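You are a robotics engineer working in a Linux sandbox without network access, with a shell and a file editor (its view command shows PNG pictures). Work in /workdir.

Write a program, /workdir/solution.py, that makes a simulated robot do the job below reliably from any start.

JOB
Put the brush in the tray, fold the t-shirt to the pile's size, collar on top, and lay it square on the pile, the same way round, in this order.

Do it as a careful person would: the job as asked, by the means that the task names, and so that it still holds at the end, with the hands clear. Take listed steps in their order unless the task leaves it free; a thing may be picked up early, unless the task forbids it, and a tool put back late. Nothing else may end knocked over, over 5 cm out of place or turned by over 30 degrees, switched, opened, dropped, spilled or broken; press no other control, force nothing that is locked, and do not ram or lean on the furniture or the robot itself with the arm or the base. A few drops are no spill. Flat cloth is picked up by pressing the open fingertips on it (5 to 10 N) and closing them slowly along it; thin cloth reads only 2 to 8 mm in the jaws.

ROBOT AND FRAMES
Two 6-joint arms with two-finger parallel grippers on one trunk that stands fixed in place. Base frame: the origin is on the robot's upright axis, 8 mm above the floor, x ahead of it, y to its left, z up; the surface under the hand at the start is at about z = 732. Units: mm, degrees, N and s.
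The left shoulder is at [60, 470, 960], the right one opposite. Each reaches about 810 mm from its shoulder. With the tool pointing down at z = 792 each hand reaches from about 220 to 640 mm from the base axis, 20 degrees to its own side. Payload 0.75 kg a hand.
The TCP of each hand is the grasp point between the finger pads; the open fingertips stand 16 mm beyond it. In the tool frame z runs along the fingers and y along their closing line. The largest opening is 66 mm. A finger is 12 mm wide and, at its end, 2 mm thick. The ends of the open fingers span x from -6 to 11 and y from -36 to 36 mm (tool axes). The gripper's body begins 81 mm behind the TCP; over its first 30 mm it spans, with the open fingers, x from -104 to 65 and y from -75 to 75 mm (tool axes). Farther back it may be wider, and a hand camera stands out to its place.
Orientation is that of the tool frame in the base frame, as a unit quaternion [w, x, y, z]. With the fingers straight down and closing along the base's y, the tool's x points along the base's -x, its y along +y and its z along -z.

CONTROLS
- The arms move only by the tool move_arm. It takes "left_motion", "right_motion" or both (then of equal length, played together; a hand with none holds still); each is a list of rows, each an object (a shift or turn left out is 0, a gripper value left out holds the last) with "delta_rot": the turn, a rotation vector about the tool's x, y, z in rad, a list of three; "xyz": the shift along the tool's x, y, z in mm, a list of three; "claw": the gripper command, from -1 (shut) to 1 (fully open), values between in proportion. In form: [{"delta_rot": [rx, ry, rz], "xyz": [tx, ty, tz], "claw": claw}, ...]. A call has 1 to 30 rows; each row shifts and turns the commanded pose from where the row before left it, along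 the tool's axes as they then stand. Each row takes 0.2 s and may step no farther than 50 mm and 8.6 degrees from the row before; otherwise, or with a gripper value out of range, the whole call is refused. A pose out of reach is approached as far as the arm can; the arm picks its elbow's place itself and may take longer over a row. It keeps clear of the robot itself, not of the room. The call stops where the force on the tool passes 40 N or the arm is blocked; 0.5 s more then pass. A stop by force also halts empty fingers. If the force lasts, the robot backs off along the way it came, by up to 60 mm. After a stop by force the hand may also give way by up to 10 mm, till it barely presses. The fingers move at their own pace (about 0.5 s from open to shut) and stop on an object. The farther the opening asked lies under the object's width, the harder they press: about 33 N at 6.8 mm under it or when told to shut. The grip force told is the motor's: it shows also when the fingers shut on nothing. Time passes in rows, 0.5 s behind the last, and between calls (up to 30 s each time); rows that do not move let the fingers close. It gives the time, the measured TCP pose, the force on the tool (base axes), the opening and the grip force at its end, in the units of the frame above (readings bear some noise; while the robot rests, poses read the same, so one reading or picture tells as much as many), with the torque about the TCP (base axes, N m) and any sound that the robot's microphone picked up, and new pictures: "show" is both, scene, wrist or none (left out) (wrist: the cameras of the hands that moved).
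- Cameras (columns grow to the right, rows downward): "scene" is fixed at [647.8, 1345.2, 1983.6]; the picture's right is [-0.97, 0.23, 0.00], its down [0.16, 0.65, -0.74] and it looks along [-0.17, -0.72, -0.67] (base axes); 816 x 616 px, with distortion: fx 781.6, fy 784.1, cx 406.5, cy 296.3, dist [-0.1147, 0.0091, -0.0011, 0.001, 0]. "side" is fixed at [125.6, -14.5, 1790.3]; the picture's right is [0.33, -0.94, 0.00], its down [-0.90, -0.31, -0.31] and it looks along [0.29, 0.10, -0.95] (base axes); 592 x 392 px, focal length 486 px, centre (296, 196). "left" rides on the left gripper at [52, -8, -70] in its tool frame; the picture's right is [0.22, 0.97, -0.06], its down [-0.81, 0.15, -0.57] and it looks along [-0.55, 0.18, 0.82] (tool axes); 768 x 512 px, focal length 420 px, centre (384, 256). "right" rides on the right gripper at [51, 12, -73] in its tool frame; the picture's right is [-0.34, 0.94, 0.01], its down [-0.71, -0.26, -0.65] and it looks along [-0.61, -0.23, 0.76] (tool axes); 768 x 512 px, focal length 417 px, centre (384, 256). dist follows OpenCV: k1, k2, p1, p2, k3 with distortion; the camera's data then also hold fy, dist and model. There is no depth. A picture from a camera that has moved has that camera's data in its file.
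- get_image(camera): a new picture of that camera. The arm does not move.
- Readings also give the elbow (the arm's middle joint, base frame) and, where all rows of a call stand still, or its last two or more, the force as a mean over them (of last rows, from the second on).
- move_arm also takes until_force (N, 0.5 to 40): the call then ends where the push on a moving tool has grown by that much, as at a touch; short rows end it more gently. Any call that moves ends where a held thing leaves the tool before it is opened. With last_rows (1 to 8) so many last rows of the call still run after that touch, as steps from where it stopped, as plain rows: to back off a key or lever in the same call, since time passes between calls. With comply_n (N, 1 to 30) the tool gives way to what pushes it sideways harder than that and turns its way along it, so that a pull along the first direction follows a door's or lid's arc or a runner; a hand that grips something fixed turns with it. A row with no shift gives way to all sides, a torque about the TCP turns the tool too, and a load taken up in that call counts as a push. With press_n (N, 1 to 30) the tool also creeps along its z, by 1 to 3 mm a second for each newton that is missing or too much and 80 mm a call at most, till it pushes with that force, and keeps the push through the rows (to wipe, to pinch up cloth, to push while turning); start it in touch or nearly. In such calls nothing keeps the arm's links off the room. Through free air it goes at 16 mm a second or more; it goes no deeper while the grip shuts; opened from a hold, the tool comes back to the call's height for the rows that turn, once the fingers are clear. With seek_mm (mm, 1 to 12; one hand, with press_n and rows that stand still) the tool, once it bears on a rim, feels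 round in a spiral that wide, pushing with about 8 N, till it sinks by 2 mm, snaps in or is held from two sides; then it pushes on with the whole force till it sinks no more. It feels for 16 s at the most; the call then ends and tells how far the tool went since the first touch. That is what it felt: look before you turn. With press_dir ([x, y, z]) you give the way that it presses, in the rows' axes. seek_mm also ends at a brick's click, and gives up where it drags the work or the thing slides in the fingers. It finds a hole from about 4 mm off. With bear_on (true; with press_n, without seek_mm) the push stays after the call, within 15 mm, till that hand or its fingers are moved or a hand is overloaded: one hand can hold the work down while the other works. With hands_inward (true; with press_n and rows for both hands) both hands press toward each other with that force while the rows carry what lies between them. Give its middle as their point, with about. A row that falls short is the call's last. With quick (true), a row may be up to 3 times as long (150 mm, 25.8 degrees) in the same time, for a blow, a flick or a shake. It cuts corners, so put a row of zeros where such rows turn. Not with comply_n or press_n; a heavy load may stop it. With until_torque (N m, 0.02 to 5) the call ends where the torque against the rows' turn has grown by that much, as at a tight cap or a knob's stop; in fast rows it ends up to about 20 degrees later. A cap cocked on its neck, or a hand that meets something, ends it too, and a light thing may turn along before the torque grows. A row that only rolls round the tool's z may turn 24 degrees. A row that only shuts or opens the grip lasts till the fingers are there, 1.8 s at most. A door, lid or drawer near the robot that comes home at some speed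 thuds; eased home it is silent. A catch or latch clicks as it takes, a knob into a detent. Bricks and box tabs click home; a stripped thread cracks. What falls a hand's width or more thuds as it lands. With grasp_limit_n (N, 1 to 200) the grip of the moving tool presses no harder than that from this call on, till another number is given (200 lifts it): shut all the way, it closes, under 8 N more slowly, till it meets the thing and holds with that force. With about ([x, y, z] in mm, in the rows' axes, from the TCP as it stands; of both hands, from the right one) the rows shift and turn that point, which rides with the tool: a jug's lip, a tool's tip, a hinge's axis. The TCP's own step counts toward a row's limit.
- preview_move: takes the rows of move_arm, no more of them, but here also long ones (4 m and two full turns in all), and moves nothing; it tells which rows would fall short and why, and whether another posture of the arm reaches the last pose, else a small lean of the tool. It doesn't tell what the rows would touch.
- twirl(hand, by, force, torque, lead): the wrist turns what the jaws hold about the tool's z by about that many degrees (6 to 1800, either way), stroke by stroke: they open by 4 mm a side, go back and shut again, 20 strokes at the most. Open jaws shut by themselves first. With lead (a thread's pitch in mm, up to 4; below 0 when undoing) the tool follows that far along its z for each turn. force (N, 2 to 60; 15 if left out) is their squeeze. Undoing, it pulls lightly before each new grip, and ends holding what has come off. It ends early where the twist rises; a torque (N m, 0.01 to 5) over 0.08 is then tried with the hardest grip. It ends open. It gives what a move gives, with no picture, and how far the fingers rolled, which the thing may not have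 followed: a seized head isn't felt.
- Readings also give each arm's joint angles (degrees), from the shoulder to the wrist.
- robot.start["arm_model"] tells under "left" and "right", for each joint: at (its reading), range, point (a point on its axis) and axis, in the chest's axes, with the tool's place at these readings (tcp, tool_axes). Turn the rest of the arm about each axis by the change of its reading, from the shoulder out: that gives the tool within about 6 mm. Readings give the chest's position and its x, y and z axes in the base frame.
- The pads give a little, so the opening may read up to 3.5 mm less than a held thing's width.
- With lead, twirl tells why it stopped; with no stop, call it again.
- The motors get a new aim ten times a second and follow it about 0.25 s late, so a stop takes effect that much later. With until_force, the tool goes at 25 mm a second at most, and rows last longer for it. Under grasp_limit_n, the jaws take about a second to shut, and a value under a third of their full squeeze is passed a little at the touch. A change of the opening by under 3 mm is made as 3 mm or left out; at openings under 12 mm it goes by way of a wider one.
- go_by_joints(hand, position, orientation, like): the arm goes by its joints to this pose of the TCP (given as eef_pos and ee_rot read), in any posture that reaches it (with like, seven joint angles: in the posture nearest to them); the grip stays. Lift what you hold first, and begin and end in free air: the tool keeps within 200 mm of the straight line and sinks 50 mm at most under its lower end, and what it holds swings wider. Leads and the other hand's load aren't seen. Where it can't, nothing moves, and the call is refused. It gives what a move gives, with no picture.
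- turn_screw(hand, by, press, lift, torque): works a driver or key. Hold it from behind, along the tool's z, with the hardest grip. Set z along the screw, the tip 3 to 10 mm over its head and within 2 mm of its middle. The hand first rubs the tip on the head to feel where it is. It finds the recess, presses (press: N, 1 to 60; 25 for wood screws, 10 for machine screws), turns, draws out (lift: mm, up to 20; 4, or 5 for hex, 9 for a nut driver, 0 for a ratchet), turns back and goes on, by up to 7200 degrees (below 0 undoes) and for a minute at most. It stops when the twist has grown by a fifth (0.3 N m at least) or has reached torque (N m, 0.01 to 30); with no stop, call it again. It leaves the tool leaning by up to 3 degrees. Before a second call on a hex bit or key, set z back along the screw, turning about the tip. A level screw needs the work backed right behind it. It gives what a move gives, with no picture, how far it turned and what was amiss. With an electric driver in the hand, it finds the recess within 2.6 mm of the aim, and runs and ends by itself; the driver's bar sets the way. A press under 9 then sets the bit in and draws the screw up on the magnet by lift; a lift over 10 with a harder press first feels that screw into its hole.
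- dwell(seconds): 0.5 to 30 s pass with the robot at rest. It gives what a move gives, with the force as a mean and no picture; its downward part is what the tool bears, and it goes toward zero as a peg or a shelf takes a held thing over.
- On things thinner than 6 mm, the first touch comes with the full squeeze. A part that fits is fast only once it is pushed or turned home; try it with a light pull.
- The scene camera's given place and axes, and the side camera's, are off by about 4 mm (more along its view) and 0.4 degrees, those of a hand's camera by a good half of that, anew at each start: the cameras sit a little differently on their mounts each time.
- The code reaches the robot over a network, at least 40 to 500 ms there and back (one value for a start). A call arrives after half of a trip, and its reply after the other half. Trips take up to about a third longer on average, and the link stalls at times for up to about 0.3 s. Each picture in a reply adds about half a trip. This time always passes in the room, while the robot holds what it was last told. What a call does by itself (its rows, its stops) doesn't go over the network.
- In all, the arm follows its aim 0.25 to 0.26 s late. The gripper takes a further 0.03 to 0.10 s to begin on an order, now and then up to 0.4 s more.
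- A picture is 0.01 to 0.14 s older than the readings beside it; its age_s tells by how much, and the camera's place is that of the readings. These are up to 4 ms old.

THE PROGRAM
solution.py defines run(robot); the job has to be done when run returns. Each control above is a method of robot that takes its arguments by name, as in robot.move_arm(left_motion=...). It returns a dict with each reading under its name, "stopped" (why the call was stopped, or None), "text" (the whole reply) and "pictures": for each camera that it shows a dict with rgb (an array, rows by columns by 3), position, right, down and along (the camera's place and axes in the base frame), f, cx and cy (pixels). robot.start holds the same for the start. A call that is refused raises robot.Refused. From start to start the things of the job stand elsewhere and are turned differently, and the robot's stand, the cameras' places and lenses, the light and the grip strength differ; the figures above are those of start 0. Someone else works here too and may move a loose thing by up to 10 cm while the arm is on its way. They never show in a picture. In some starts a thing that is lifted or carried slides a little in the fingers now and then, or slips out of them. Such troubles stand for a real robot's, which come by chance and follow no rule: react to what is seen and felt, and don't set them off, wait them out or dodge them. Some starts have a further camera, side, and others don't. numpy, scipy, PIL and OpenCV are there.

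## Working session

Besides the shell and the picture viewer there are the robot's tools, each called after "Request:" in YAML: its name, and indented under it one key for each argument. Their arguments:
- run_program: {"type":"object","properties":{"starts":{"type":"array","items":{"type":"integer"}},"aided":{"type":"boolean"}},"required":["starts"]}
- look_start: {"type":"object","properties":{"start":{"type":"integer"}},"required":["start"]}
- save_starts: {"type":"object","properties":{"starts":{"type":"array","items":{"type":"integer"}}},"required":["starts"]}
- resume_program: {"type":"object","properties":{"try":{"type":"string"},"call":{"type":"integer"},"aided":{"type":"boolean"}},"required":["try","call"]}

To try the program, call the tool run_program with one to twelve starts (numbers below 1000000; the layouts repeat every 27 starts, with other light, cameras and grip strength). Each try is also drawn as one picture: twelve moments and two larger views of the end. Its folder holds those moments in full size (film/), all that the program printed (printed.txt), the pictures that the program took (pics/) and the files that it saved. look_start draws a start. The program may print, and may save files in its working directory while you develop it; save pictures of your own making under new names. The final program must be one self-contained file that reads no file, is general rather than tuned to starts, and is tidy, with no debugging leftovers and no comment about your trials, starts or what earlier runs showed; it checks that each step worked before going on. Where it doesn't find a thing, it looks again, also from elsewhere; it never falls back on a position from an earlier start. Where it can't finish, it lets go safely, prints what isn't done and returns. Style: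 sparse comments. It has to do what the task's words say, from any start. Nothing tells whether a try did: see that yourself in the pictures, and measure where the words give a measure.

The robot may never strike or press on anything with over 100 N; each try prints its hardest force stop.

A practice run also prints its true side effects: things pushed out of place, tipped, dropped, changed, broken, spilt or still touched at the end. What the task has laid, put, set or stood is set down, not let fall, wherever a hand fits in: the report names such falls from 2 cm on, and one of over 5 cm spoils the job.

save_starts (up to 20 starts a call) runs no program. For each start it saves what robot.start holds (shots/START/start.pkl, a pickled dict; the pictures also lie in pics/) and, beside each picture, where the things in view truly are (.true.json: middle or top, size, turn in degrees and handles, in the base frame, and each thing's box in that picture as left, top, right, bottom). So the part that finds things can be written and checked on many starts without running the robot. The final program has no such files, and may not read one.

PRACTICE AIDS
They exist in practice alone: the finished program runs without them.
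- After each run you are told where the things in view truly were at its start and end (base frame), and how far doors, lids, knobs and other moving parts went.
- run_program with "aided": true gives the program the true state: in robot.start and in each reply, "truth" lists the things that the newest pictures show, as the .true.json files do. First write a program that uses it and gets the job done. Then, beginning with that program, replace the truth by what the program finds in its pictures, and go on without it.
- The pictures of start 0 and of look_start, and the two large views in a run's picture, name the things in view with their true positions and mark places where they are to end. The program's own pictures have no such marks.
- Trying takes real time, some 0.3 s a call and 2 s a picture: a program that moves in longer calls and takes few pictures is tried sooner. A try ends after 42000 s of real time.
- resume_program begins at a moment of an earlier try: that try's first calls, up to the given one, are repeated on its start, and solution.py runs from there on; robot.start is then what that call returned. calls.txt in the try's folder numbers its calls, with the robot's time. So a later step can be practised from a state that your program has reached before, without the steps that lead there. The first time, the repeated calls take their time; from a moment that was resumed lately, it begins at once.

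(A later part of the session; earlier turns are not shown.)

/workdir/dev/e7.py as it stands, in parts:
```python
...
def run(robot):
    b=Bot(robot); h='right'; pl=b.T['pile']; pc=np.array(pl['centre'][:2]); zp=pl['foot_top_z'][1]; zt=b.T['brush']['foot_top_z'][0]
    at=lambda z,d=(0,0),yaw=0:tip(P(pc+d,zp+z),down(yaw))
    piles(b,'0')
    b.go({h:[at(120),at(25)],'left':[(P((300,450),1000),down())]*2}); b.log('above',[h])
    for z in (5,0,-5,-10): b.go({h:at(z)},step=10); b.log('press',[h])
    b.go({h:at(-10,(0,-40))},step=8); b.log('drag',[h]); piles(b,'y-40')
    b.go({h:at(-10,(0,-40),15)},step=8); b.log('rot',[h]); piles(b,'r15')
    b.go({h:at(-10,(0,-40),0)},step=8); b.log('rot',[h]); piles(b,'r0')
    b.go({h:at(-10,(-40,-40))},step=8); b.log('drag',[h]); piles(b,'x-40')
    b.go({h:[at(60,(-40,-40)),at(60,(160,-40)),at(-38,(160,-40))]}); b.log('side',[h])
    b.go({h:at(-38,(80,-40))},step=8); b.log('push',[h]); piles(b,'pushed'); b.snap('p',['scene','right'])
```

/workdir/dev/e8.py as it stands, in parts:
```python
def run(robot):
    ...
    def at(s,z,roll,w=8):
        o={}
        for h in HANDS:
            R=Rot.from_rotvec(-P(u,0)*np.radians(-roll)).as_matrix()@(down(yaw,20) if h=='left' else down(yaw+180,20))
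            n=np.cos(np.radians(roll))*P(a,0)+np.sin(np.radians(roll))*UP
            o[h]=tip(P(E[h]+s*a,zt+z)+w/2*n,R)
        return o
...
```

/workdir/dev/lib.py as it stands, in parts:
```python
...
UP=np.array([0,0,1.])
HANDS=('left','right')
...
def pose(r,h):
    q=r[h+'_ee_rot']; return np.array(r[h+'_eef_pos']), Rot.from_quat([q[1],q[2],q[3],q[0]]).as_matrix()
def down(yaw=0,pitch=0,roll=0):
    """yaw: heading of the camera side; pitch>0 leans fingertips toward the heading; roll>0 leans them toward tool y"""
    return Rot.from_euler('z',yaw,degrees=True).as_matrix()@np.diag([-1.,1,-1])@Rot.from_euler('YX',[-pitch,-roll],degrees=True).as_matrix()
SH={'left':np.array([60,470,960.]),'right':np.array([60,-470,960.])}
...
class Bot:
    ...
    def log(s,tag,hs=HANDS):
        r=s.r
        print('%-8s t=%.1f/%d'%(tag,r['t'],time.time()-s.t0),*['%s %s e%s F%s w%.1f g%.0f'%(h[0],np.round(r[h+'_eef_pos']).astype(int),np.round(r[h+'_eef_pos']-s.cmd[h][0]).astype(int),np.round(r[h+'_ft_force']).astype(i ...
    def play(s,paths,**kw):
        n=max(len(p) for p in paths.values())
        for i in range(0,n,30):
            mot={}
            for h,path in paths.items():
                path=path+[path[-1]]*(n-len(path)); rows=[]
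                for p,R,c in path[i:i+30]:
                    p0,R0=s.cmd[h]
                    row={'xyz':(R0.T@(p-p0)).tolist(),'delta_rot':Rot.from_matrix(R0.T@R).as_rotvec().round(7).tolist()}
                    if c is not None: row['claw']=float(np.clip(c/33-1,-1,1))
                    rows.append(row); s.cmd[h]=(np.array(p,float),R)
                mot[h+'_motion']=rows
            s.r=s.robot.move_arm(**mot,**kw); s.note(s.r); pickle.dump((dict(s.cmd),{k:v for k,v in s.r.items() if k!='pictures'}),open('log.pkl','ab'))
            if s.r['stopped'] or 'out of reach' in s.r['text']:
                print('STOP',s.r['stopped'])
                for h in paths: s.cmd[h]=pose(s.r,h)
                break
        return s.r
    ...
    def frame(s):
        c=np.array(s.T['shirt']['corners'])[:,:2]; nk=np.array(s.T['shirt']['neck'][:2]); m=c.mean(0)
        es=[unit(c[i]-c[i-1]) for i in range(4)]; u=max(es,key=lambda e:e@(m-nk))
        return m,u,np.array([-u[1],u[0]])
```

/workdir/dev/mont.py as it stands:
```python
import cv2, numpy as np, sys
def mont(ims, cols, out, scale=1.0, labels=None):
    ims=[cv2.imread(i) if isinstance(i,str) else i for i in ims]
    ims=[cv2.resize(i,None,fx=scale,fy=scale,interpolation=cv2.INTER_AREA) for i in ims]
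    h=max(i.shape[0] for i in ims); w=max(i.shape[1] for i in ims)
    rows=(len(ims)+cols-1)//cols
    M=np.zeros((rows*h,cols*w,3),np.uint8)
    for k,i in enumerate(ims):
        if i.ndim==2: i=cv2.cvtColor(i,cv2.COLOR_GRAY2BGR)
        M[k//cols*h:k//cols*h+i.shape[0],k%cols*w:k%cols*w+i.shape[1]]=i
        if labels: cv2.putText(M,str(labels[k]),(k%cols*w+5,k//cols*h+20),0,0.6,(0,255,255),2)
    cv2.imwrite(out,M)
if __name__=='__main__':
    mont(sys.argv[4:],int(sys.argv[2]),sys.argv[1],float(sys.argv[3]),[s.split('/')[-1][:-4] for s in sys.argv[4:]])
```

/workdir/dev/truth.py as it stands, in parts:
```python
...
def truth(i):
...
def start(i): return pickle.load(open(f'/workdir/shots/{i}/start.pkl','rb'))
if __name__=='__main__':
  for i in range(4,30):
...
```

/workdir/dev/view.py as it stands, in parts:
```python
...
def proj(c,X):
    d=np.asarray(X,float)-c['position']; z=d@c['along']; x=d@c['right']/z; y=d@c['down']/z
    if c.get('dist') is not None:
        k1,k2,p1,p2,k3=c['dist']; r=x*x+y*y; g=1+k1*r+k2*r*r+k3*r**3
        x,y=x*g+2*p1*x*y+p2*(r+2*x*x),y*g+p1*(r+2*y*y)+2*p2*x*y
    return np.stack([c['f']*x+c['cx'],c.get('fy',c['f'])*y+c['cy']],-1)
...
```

View /tmp/a.png

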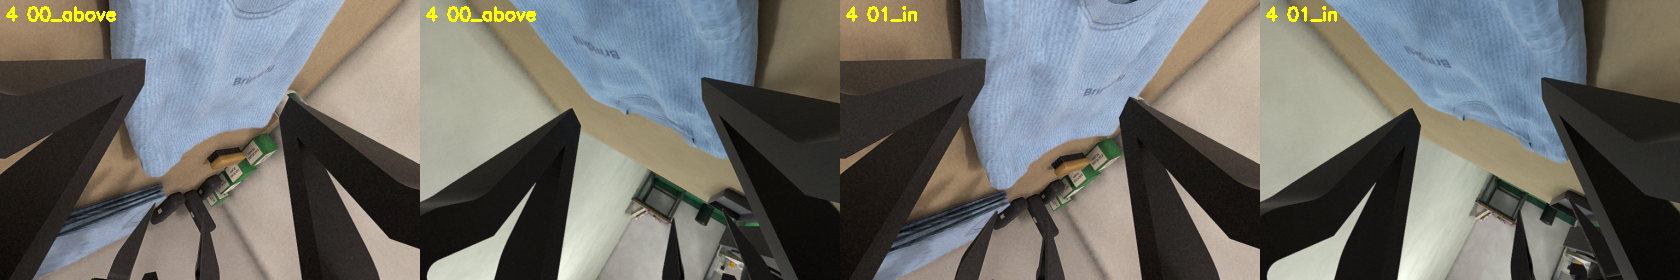

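```bash
cd /workdir; cat > dev/study.py <<'E'
exec(open('/workdir/dev/lib.py').read())
L1,L2,WRIST=305.9,300.06,200.0
BODY=np.array([[65,0,-70],[-104,0,-90],[-130,0,-140],[0,75,-90],[0,-75,-90]])
dot=lambda a,b:(a*b).sum(-1)
def margins(h,t,R):
    p=t-16*R[...,2]
    d=p-WRIST*R[...,2]-SH[h]; r=np.hypot(d[...,0],d[...,1]); z=d[...,2]; D=np.hypot(r,z); low=np.radians(8.8)
    slack=np.where(np.arctan2(z,r)>low,L1+L2-D,L2-np.hypot(r-L1*np.cos(low),z-L1*np.sin(low)))
    e=(np.arctan2(z,r)-np.arccos(np.clip((D*D+L2*L2-L1*L1)/(2*D*L2),-1,1)))[...,None]
    out=d*[1,1,0]/r[...,None]; f=np.cos(e)*out+np.sin(e)*UP; s=np.cross(UP,out); n=np.sin(e)*out-np.cos(e)*UP
    t=R[...,2]; bend=np.degrees(np.arccos(np.clip(dot(t,f),-1,1))); roll=np.arctan2(dot(t,s),dot(t,n))
    ax=np.cos(roll)[...,None]*s-np.sin(roll)[...,None]*n
    twist=np.degrees(np.arctan2(dot(ax,R[...,0]),dot(ax,R[...,1])))
    Q=p[...,None,:]+BODY@np.swapaxes(R,-1,-2)
    return np.min([slack,(140-abs(np.degrees(roll)))*2,(122-bend)*3,(bend-12)*3,(165-abs(twist))*2,np.maximum(Q[...,0]-180,Q[...,2]-850).min(-1)],0)
if __name__=='__main__':
  LAY=[(150,415,20,75),(30,365,20,75),(-102,233,20,75),(-85,178,20,75),(0,130,20,60),(60,75,25,50),(92,25,30,45),(135,55,30,45)]
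  def ok(h,ex,ey,th,f,p,z0):
    a=np.array([np.cos(np.radians(th)),np.sin(np.radians(th)),0]); l=np.cross(UP,a); inw=-1 if h=='left' else 1
    R0=down(th+inw*90,p) if f==0 else down(th-inw*90,-p)
    m=1e9
    for s,z,lo,hi in LAY:
        R=Rot.from_rotvec(-l*np.radians(np.arange(lo,hi+1,5))[:,None]).as_matrix()@R0
        t=np.stack([ex-s*a[0],ey-s*a[1],0*ex+z0+z],-1)[...,None,:]
        m=np.minimum(m,margins(h,t,np.broadcast_to(R,t.shape[:-2]+R.shape)).max(-1))
    return m>8
  xs=np.arange(350,601,50); ys=np.arange(-700,300,10); ex,ey=np.meshgrid(xs,ys,indexing='ij')
  def runs(m):
    d=np.diff(np.r_[0,m,0].astype(int)); return ','.join('%d:%d'%(ys[i],ys[j-1]) for i,j in zip(np.where(d>0)[0],np.where(d<0)[0]) if j-i>2) or '-'
  print('right hand, y-range of its track for x=',xs)
  for th in (-30,0,30):
    for f in (0,1):
        for p in (-15,0,15,30):
            print(th,'cam '+('in ','out')[f],'inward pitch',p,' | '.join(runs(m) for m in ok('right',ex,ey,th,f,p,765)))
E
python3 dev/study.py; python3 - <<'E'
import sys,json,glob; sys.path.insert(0,'/workdir/dev')
from truth import *
for i in range(40):
    T=truth(i)
    if 'spray bottle' in T: print(i,T['spray bottle']['centre'],T['shirt']['centre'])
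E
```

```text
right hand, y-range of its track for x= [350 400 450 500 550 600]
-30 cam in  inward pitch -15 - | -700:-390 | -700:-280 | -700:-200 | -700:-210 | -700:-240
-30 cam in  inward pitch 0 - | -580:-130 | -600:-130 | -610:-140 | -650:-160 | -650:-180
-30 cam in  inward pitch 15 - | -700:-590,-460:-70 | -700:-620,-450:-70 | -700:-640,-460:-80 | -700:-680,-460:-90 | -700:-680,-480:-110
-30 cam in  inward pitch 30 - | -570:-520,-360:-10 | -700:-520,-330:-10 | -700:-540,-300:-20 | -700:-540,-290:-30 | -700:-570,-550:-520,-290:-50
-30 cam out inward pitch -15 - | -700:-450 | -700:-390 | -700:-330 | -700:-250 | -700:-400
-30 cam out inward pitch 0 - | -580:-420 | -600:-370 | -610:-290 | -650:-220 | -650:-220
-30 cam out inward pitch 15 - | -700:-590,-460:-410 | -700:-620,-450:-360 | -700:-640,-460:-300 | -700:-680,-460:-200 | -700:-680,-480:-180
-30 cam out inward pitch 30 - | -700:-520 | -700:-520 | -700:-510,-300:-280 | -700:-490,-290:-220 | -700:-490,-290:-110
0 cam in  inward pitch -15 - | -530:0 | -530:-20 | -530:-50 | -530:-90 | -550:-140
0 cam in  inward pitch 0 - | -700:-540,-400:60 | -700:-550,-390:40 | -700:-550,-390:10 | -700:-570,-370:-30 | -700:-590,-350:-70
0 cam in  inward pitch 15 - | -660:-410,-220:110 | -700:-410,-230:100 | -700:-410,-210:60 | -700:-410,-190:20 | -690:-390,-190:-30
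0 cam in  inward pitch 30 - | -530:-330,-20:160 | -700:-290,-40:140 | -700:-300,-20:100 | -680:-250 | -590:-260
0 cam out inward pitch -15 - | -530:-280 | -530:-100 | -530:-150 | -530:-180 | -550:-250
0 cam out inward pitch 0 - | -700:-540,-400:-160 | -700:-550,-390:-40 | -700:-550,-390:-40 | -700:-570,-370:-90 | -700:-590,-350:-140
0 cam out inward pitch 15 - | -700:-410,-220:-30 | -700:-410,-230:70 | -700:-410,-210:50 | -700:-410,-190:0 | -700:-390,-190:-40
0 cam out inward pitch 30 - | -700:-330,-20:90 | -700:-290,-40:120 | -700:-240,-20:90 | -700:-220 | -700:-210
30 cam in  inward pitch -15 - | -530:-480,-350:70 | -580:-490,-320:50 | -640:-480,-300:20 | -700:-480,-260:-20 | -700:-460,-260:-60
30 cam in  inward pitch 0 - | -520:-360,-170:110 | -570:-340,-140:90 | -650:-330,-90:60 | -700:-290,-110:10 | -700:-290,-170:-40
30 cam in  inward pitch 15 - | -490:-200,80:140 | -550:-170,50:110 | -610:-120,10:60 | -690:10 | -540:-30
30 cam in  inward pitch 30 -340:-290 | -410:-50 | -470:110 | -500:70 | -540:10 | -170:-90
30 cam out inward pitch -15 - | -700:-480,-350:-180 | -700:-490,-320:-30 | -700:-480,-300:10 | -700:-480,-260:-30 | -700:-460,-260:-60
30 cam out inward pitch 0 - | -700:-360,-170:-100,60:110 | -700:-340,-140:90 | -700:-330,-90:60 | -700:-290,-110:10 | -700:-290,-170:-40
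30 cam out inward pitch 15 - | -550:-200,80:140 | -660:-170,50:110 | -700:-120,10:60 | -700:10 | -700:-30
30 cam out inward pitch 30 -340:-10 | -410:30 | -500:110 | -570:70 | -620:10 | -600:-70
1 [772.0, 85.0, 878.0] [383.0, 57.0, 748.0]
9 [787.0, -259.0, 865.0] [411.0, -166.0, 735.0]
10 [756.0, 9.0, 877.0] [393.0, 46.0, 746.0]
28 [772.0, 84.0, 878.0] [383.0, 56.0, 748.0]
36 [787.0, -259.0, 865.0] [411.0, -166.0, 735.0]
```

```bash
cd /workdir; sed -i "s/down(yaw+180,20)/down(yaw+180,2)/" dev/e8.py; cat dev/lib.py dev/kin.py dev/e8.py > solution.py
```

```text
(no output)
```

Request:
resume_program:
  try: "006_start4"
  call: 22
  aided: true

```text
start 4: the program ran to its end; ended at 55 s after 19 calls; force stops 1, the hardest at 45 N; side effects: none; picture: runs/012_start4/film.png
truly, at the start (base frame, mm): brush middle [686.0, -326.0, 764.0], turned -107.0 degrees; tray top [243.0, 352.0, 751.0], turned -90.0 degrees; blue work t-shirt middle [377.0, 22.0, 752.0], its own corners (two of the hem, then the upper outer ends) [[233.0, -192.0, 749.0], [233.0, 237.0, 750.0], [343.0, 342.0, 750.0], [343.0, -297.0, 750.0]], the middle of its top edge [229.0, 22.0, 756.0], 59% lying open; tray middle [243.0, 352.0, 759.0], turned -90.0 degrees
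truly, at the end (base frame, mm): brush middle [686.0, -326.0, 764.0], turned -107.0 degrees; tray top [243.0, 352.0, 751.0], turned -90.0 degrees; blue work t-shirt middle [497.0, -55.0, 758.0], its own corners (two of the hem, then the upper outer ends) [[406.0, 87.0, 749.0], [480.0, 34.0, 749.0], [478.0, -76.0, 748.0], [530.0, 15.0, 755.0]], the middle of its top edge [457.0, 92.0, 756.0], 31% lying open; folded blue work t-shirt middle [379.0, -457.0, 779.0], turned -96.0 degrees; tray middle [243.0, 352.0, 759.0], turned -90.0 degrees; folded blue work t-shirt middle [390.0, -474.0, 758.0], turned -99.0 degrees; glasses case middle [592.0, -563.0, 766.0], turned -104.0 degrees
[[63, 40], [48, 26]] [ 0.68 -0.15 -0.72]
above    t=33.4/3 l [345  48 809] e[ 1  1 13] F[ 0 -2  2] w55.9 g0 r [ 411 -155  802] e[1 1 5] F[1 1 1] w55.9 g0 
[[48, 29], [70, 21]] [ 0.68 -0.15 -0.72]
STOP stopped in row 5 (right hand): the force on the tool passed its limit at 45 N (the readings are from after the stop); the commanded pose is now the measured one
in       t=35.2/16 l [345  47 782] e[0 0 0] F[ 1 -2  0] w55.7 g0 r [ 414 -150  780] e[0 0 0] F[ 4  4 -1] w55.7 g0 ['stops so far: 1, the hardest at 45 N', 'stopped in row 5 (right hand): the force on the tool passed its limit at 45 N (the readings are from after the stop); the commanded pose is now the measured one']
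shut     t=42.0/110 l [364  50 767] e[ 0 -4 13] F[-4  7 13] w8.6 g10 r [ 437 -145  769] e[ 7  5 14] F[2 2 6] w6.5 g27 ['stops so far: 1, the hardest at 45 N']
[[73, 23], [124, 74], [51, 109]] [ 0.68 -0.15 -0.72]
up       t=45.4/160 l [ 308   40 1178] e[-3  2 -3] F[-2  9 -8] w7.2 g6 r [ 375 -160 1171] e[ -2   5 -11] F[ 0  3 -4] w6.2 g25 ['stops so far: 1, the hardest at 45 N']
[[71, 71], [84, 56], [74, 50], [73, 47], [71, 26], [65, 24]] [ 0.68 -0.15 -0.72]
laid     t=50.2/222 l [362  52 787] e[ 1 -1  6] F[ 1 -2  2] w7.2 g5 r [ 429 -151  786] e[2 0 4] F[1 2 2] w6.2 g26 ['stops so far: 1, the hardest at 45 N']
{'name': 'blue work t-shirt', 'centre': [497.0, -55.0, 758.0], 'corners': [[584.0, 98.0, 756.0], [340.0, 64.0, 754.0], [407.0, -199.0, 776.0], [657.0, -175.0, 758.0]], 'top_z': 798.0, 'own_corners': [[406.0, 87.0, 749.0], [480.0, 34.0, 749.0], [478.0, -76.0, 748.0], [530.0, 15.0, 755.0]], 'lies_open': 0.31, 'neck': [457.0, 92.0, 756.0]}
```

```bash
cd /workdir; python3 dev/view.py 4 420 300 '012*/snap_0[1-9]*.pkl'
```

```text
(no output)
```

View /tmp/a.png

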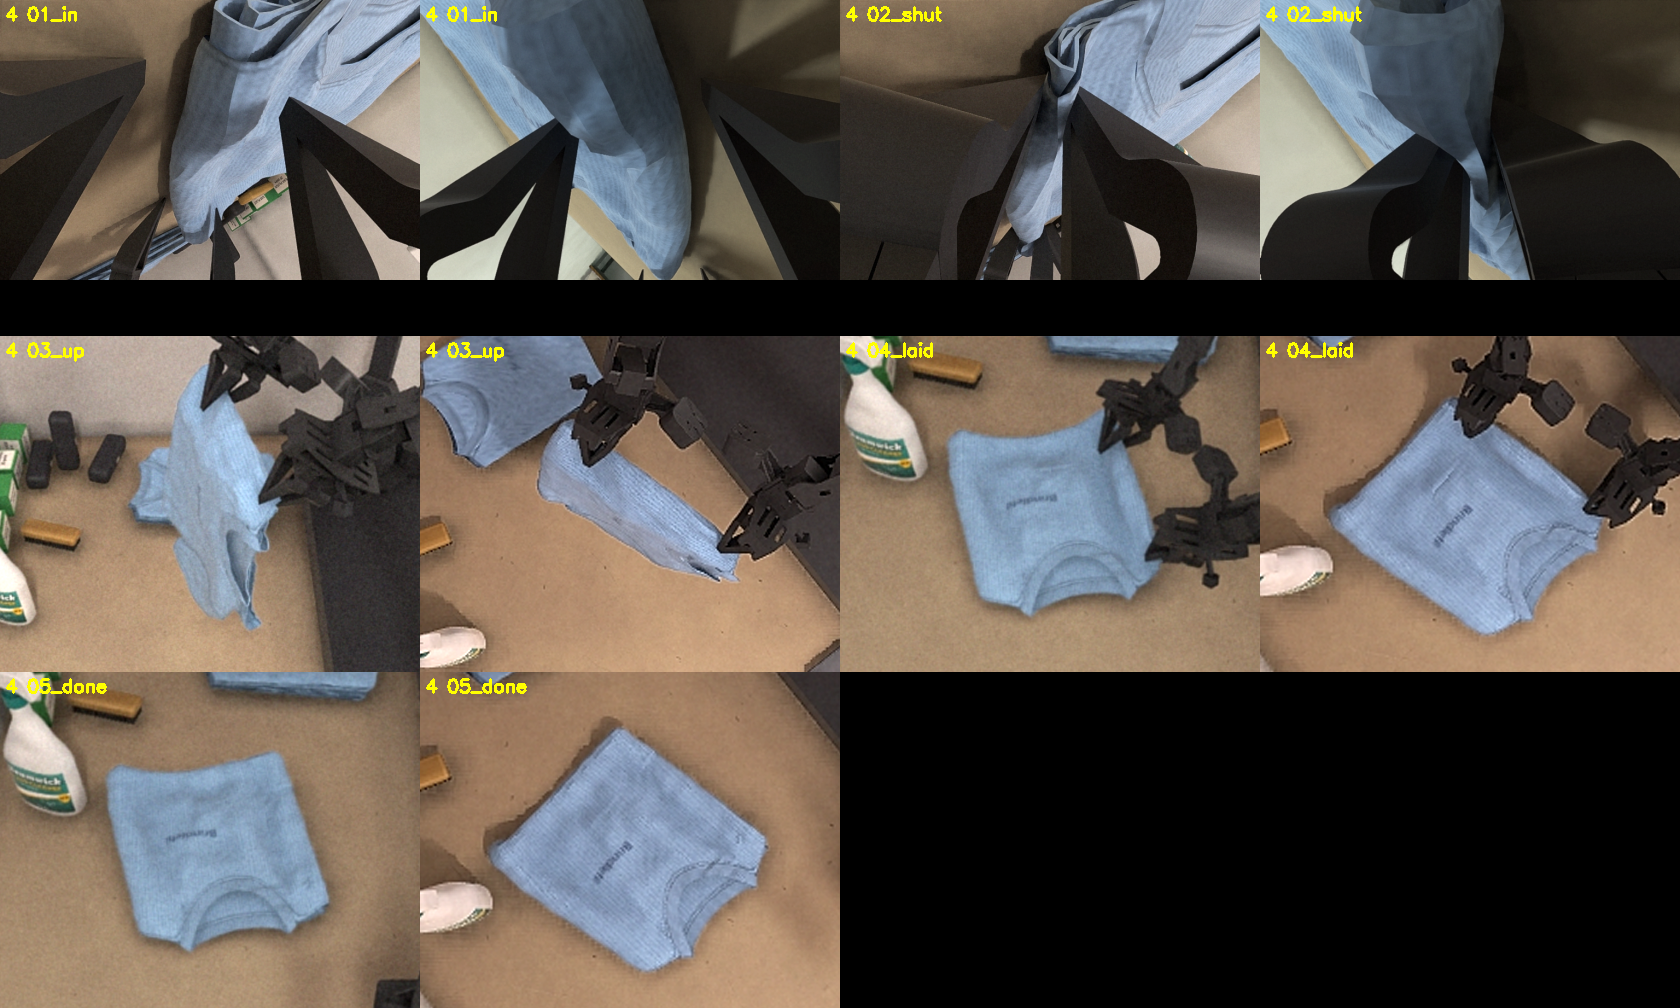

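```bash
cd /workdir
cat > dev/vis0.py <<'E'
exec(open('/workdir/dev/lib.py').read())
sys.path.insert(0,'/workdir/dev'); from truth import *; from view import proj; from mont import mont
from scipy.optimize import least_squares
HALF=[(140.5,214),(70,214),(88,250),(-31,319),(-103,214),(-140.5,214),(-140.5,105),(-168,68),(-152,45),(-145,0)]
OUT=np.array(HALF+[(a,-b) for a,b in HALF[-2::-1]])
def sdist(q,poly):
    a=poly; e=np.roll(poly,-1,0)-a; d=q[:,None]-a; t=np.clip((d*e).sum(-1)/(e*e).sum(-1),0,1); r=d-t[...,None]*e
    D=np.hypot(r[...,0],r[...,1]); k=D.argmin(1); i=np.arange(len(q))
    return D[i,k]*np.sign(e[k,0]*d[i,k,1]-e[k,1]*d[i,k,0])
def rays(c,uv):
    K=np.array([[c['f'],0,c['cx']],[0,c.get('fy',c['f']),c['cy']],[0,0,1]])
    n=cv2.undistortPoints(np.asarray(uv,float).reshape(-1,1,2),K,c.get('dist')).reshape(-1,2)
    return n[:,:1]*c['right']+n[:,1:]*c['down']+c['along']
def edges(c):
    im=cv2.GaussianBlur(c['rgb'].astype(np.float32),(0,0),1)+4; bl=np.log(im[...,2]/im[...,0]); g=np.log(im[...,2]/im[...,1]); L=im.mean(2)
    lit=L>.5*np.percentile(L,85); hi=np.percentile(bl[lit&(g>0)],80); lo=np.percentile(bl[lit],15)
    m=(bl>(hi+lo)/2+.03)&(g>-.02)&(L>.3*np.percentile(L,85)); t=(bl<lo+.3*(hi-lo))&lit
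    m=cv2.morphologyEx(m.astype(np.uint8),cv2.MORPH_OPEN,np.ones((5,5))); core=cv2.dilate(((bl>hi-.25*(hi-lo))&lit&(g>0)).astype(np.uint8),np.ones((9,9)))>0
    e=(m>cv2.erode(m,np.ones((3,3))))&(cv2.dilate(t.astype(np.uint8),np.ones((7,7)))>0)&core
    return np.argwhere(e)[::3,::-1],m
if __name__=='__main__':
  ims=[]
  for i in range(14):
    s=start(i); b=Bot.__new__(Bot); b.T=truth(i); m,u,v=b.frame(); zt=b.T['brush']['foot_top_z'][0]; line=str(i)
    for n,c in s['pictures'].items():
        uv,mk=edges(c)
        if len(uv)<50: continue
        d=rays(c,uv)
        def pts(x,d):
            e=Rot.from_rotvec(np.radians(x[:3])).apply(d); o=c['position']+x[3:]; q=(o+e*((zt+5-o[2])/e[:,2])[:,None])[:,:2]-m
            return np.c_[q@u,q@v]
        x=np.zeros(6); hand=n in HANDS; w=np.r_[[1/4]*3,[1/8]*3] if hand else np.r_[[1/.4]*3,[1/4]*3]
        for lim in (45,20,8):
            k=abs(sdist(pts(x,d),OUT))<lim
            if k.sum()<30: break
            x=least_squares(lambda x:np.r_[sdist(pts(x,d[k]),OUT)/3,x*w],x,loss='soft_l1').x
        if k.sum()<150: continue
        rms=np.std(sdist(pts(x,d[k]),OUT))
        if hand:
            p,R=pose(s,n); t=p+16*R[:,2]; te=Rot.from_rotvec(np.radians(x[:3])).apply(t-c['position'])+c['position']+x[3:]-t
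            line+=' | %s rot%s tip%s n%d r%.1f'%(n[0],x[:3].round(1),te.round(),k.sum(),rms)
            q=pts(x,d); im=np.zeros((230,360,3),np.uint8); cv2.polylines(im,[(OUT[:,::-1]/2+[180,115]).astype(np.int32)],True,(0,0,255))
            for a in q: cv2.circle(im,tuple(np.clip(a[::-1]/2+[180,115],-9,999).astype(int).tolist()),0,(255,255,255))
            ims.append(im)
        else: line+=' | %s %s'%(n,(pts(x*0,d[k])-pts(x,d[k])).mean(0).round())
    print(line)
  mont(ims[:12],4,'/tmp/a.png')
  print({(n,c.get('model'),c['rgb'].shape) for i in range(40) for n,c in start(i)['pictures'].items()})
E
python3 dev/vis0.py
```

```text
0 | scene [-6. -3.] | r rot[ 2.1 -5.7 -0.6] tip[-15. -15. -33.] n235 r1.0 | l rot[ 1.3 -4.5 -0.8] tip[-22.   2. -28.] n256 r0.9 | side [7. 2.]
1 | scene [4. 1.] | r rot[ 2.  -4.1  1.8] tip[-17. -17. -19.] n263 r0.9 | side [2. 3.]
2 | scene [3. 6.] | r rot[ 0.1 -5.   0.5] tip[ -9. -15. -28.] n210 r0.9 | l rot[-4.5 -4.5  1.2] tip[-33.  13. -39.] n301 r0.8 | side [ 5. -4.]
3 | scene [-6. -5.] | r rot[ 3.6 -3.8  2.7] tip[-32. -20. -35.] n280 r0.9 | l rot[ 1.7 -9.7  0.4] tip[-28.  -4. -30.] n208 r0.8 | side [ 2. -1.]
4 | scene [ -1. -13.] | r rot[ 1.8 -4.4  5.2] tip[-15.  -2. -20.] n220 r1.0 | l rot[-1.6 -7.5 -0. ] tip[-24.   6. -23.] n279 r0.9 | side [ 3. -2.]
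5 | scene [-5.  3.] | r rot[-2.9 -3.8  1.6] tip[ -6.  -4. -12.] n239 r1.0 | l rot[-1.2 -5.6  2.1] tip[-18.  22. -39.] n282 r1.0
6 | scene [ 1. -7.] | r rot[ 4.2 -4.1  1.2] tip[-20. -13. -26.] n252 r0.9 | l rot[-0.7 -3.3 -4. ] tip[-23. -11. -17.] n224 r0.8 | side [ 6. -3.]
7 | scene [3. 6.] | l rot[ 0.9 -4.6 -2.1] tip[-10.  21. -47.] n248 r1.0 | side [-3.  4.]
8 | scene [ 5. -1.] | r rot[1.3 0.9 1.2] tip[ -3. -15.  -7.] n333 r1.7 | l rot[ 0.3 -4.6 -0.1] tip[-16. -12. -32.] n233 r0.8 | side [10.  5.]
9 | scene [-9.  2.] | l rot[-1.  -4.2 -3.4] tip[-17.  20. -31.] n288 r1.0 | side [5. 2.]
10 | scene [6. 4.] | r rot[ 5.6 -2.3  0.1] tip[-30. -23.  -8.] n262 r0.9 | l rot[-0.2 -2.7  7. ] tip[-40. -16.   2.] n226 r0.7 | side [ 4. -1.]
11 | scene [  4. -13.] | r rot[ 2.9 -2.5  2.1] tip[ -9. -15. -27.] n323 r1.2 | l rot[-0.5 -6.8 -1.5] tip[-16.  -1. -36.] n238 r1.1 | side [2. 2.]
12 | scene [6. 7.] | r rot[ 0.4 -4.7  2.9] tip[-10. -22. -25.] n319 r1.2 | l rot[-2.6  3.8 -1.4] tip[ 3. 12. -1.] n372 r1.8 | side [ 2. -3.]
13 | scene [6. 1.] | r rot[ 1.2 -2.8  5. ] tip[ -7. -19. -18.] n300 r1.2 | l rot[-1.2  0.4  2.4] tip[ -6.   2. -12.] n170 r0.9 | side [3. 5.]
{('left', None, (512, 768, 3)), ('scene', 'radial', (616, 816, 3)), ('right', None, (512, 768, 3)), ('side', None, (392, 592, 3))}
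```

View /tmp/a.png

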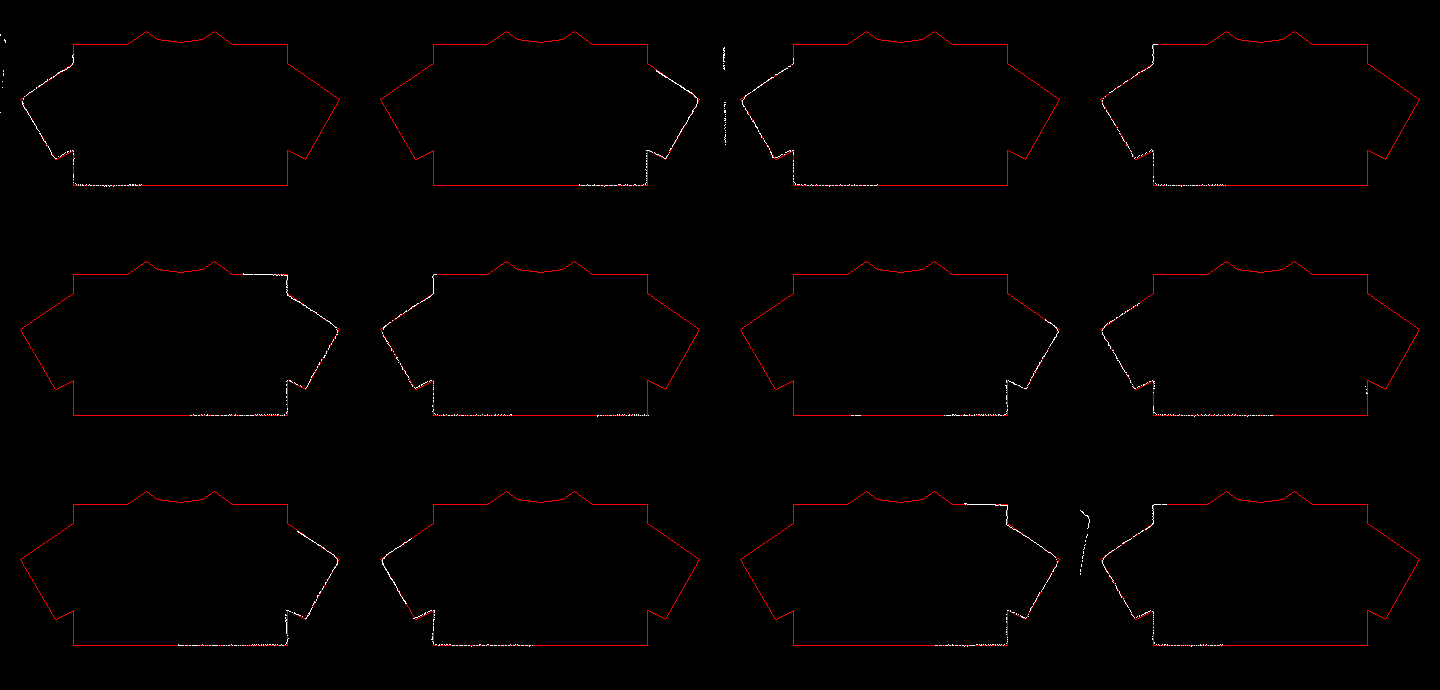

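```bash
cd /workdir && ls && ls dev runs && cat dev/lib.py
```

```text
dev
pics
runs
shots
solution.py
start0
dev:
e1.py
e2.py
e3.py
e4.py
e5.py
e6.py
e7.py
e8.py
kin.py
lib.py
mont.py
study.py
truth.py
view.py
vis0.py

runs:
003_start0
004_start13
004_start14
004_start2
004_start3
005_start3
006_start4
007_start4
008_start4
009_start4
010_start0
011_start4
012_start4
import numpy as np, time, os, sys, cv2, pickle
from scipy.spatial.transform import Rotation as Rot
UP=np.array([0,0,1.])
HANDS=('left','right')
def unit(v):
    v=np.asarray(v,float); return v/np.linalg.norm(v)
def P(xy,z): return np.array([xy[0],xy[1],z],float)
def pose(r,h):
    q=r[h+'_ee_rot']; return np.array(r[h+'_eef_pos']), Rot.from_quat([q[1],q[2],q[3],q[0]]).as_matrix()
def down(yaw=0,pitch=0,roll=0):
    """yaw: heading of the camera side; pitch>0 leans fingertips toward the heading; roll>0 leans them toward tool y"""
    return Rot.from_euler('z',yaw,degrees=True).as_matrix()@np.diag([-1.,1,-1])@Rot.from_euler('YX',[-pitch,-roll],degrees=True).as_matrix()
SH={'left':np.array([60,470,960.]),'right':np.array([60,-470,960.])}
def reach(h,p,R): return np.linalg.norm(p-200*R[:,2]-SH[h])
def lean(h,pts,yaw,lim=585):
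    best=None
    for a in sorted(range(-55,56),key=abs):
        R=down(yaw,a); m=max(reach(h,p,R) for p in pts)
        if m<lim: return R
        if best is None or m<best[0]: best=(m,R)
    print('UNREACHABLE',h,best[0]); return best[1]
def slerp(A,B,s): return A@Rot.from_rotvec(s*Rot.from_matrix(A.T@B).as_rotvec()).as_matrix()
def startno(): return int(os.getcwd().split('start')[-1].split('_')[0])
class Bot:
    def __init__(s,robot):
        s.robot=robot; s.r=robot.start; s.cmd={h:pose(s.r,h) for h in HANDS}; s.t0=time.time(); s.n=0; s.T={}
        s.note(s.r)
    def note(s,r):
        for t in r.get('truth',[]):
            n=t['name']
            if n=='tray' and 'top' in t: continue
            if n=='blue work t-shirt': n='shirt'
            if n.startswith('folded'):
                n='pile'
                if n in s.T and s.T[n]['centre'][2]>t['centre'][2]+5: continue
            s.T[n]=t
    def log(s,tag,hs=HANDS):
        r=s.r
        print('%-8s t=%.1f/%d'%(tag,r['t'],time.time()-s.t0),*['%s %s e%s F%s w%.1f g%.0f'%(h[0],np.round(r[h+'_eef_pos']).astype(int),np.round(r[h+'_eef_pos']-s.cmd[h][0]).astype(int),np.round(r[h+'_ft_force']).astype(int),r[h+'_width'],r[h+'_finger_force']) for h in hs],[l for l in r['text'].split('\n') if not l.startswith(('left_','right_','t:','chest')) and 'allow a turn' not in l] or '',flush=True)
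    def play(s,paths,**kw):
        n=max(len(p) for p in paths.values())
        for i in range(0,n,30):
            mot={}
            for h,path in paths.items():
                path=path+[path[-1]]*(n-len(path)); rows=[]
                for p,R,c in path[i:i+30]:
                    p0,R0=s.cmd[h]
                    row={'xyz':(R0.T@(p-p0)).tolist(),'delta_rot':Rot.from_matrix(R0.T@R).as_rotvec().round(7).tolist()}
                    if c is not None: row['claw']=float(np.clip(c/33-1,-1,1))
                    rows.append(row); s.cmd[h]=(np.array(p,float),R)
                mot[h+'_motion']=rows
            s.r=s.robot.move_arm(**mot,**kw); s.note(s.r); pickle.dump((dict(s.cmd),{k:v for k,v in s.r.items() if k!='pictures'}),open('log.pkl','ab'))
            if s.r['stopped'] or 'out of reach' in s.r['text']:
                print('STOP',s.r['stopped'])
                for h in paths: s.cmd[h]=pose(s.r,h)
                break
        return s.r
    def line(s,a,b,step=45,claw=None,n=None,rstep=8):
        n=n or max(1,int(np.ceil(max(np.linalg.norm(b[0]-a[0])/step,np.degrees(Rot.from_matrix(a[1].T@b[1]).magnitude())/rstep))))
        return [(a[0]+(b[0]-a[0])*k/n,slerp(a[1],b[1],k/n),claw) for k in range(1,n+1)]
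    def go(s,goals,step=45,claw=None,**kw):
        paths={h:[] for h in goals}; cur=dict(s.cmd)
        goals={h:(g if isinstance(g,list) else [g]) for h,g in goals.items()}
        for k in range(len(next(iter(goals.values())))):
            n=max(len(s.line(cur[h],g[k],step)) for h,g in goals.items())
            for h,g in goals.items():
                paths[h]+=s.line(cur[h],g[k],claw=claw,n=n); cur[h]=g[k]
        return s.play(paths,**kw)
    def snap(s,tag,cams=('scene','side')):
        for c in cams:
            r=s.robot.get_image(camera=c); s.note(r)
            pickle.dump((r['pictures'][c],dict(s.T)),open('snap_%02d_%s_%s.pkl'%(s.n,tag,c),'wb'))
        s.n+=1
    def frame(s):
        c=np.array(s.T['shirt']['corners'])[:,:2]; nk=np.array(s.T['shirt']['neck'][:2]); m=c.mean(0)
        es=[unit(c[i]-c[i-1]) for i in range(4)]; u=max(es,key=lambda e:e@(m-nk))
        return m,u,np.array([-u[1],u[0]])
```

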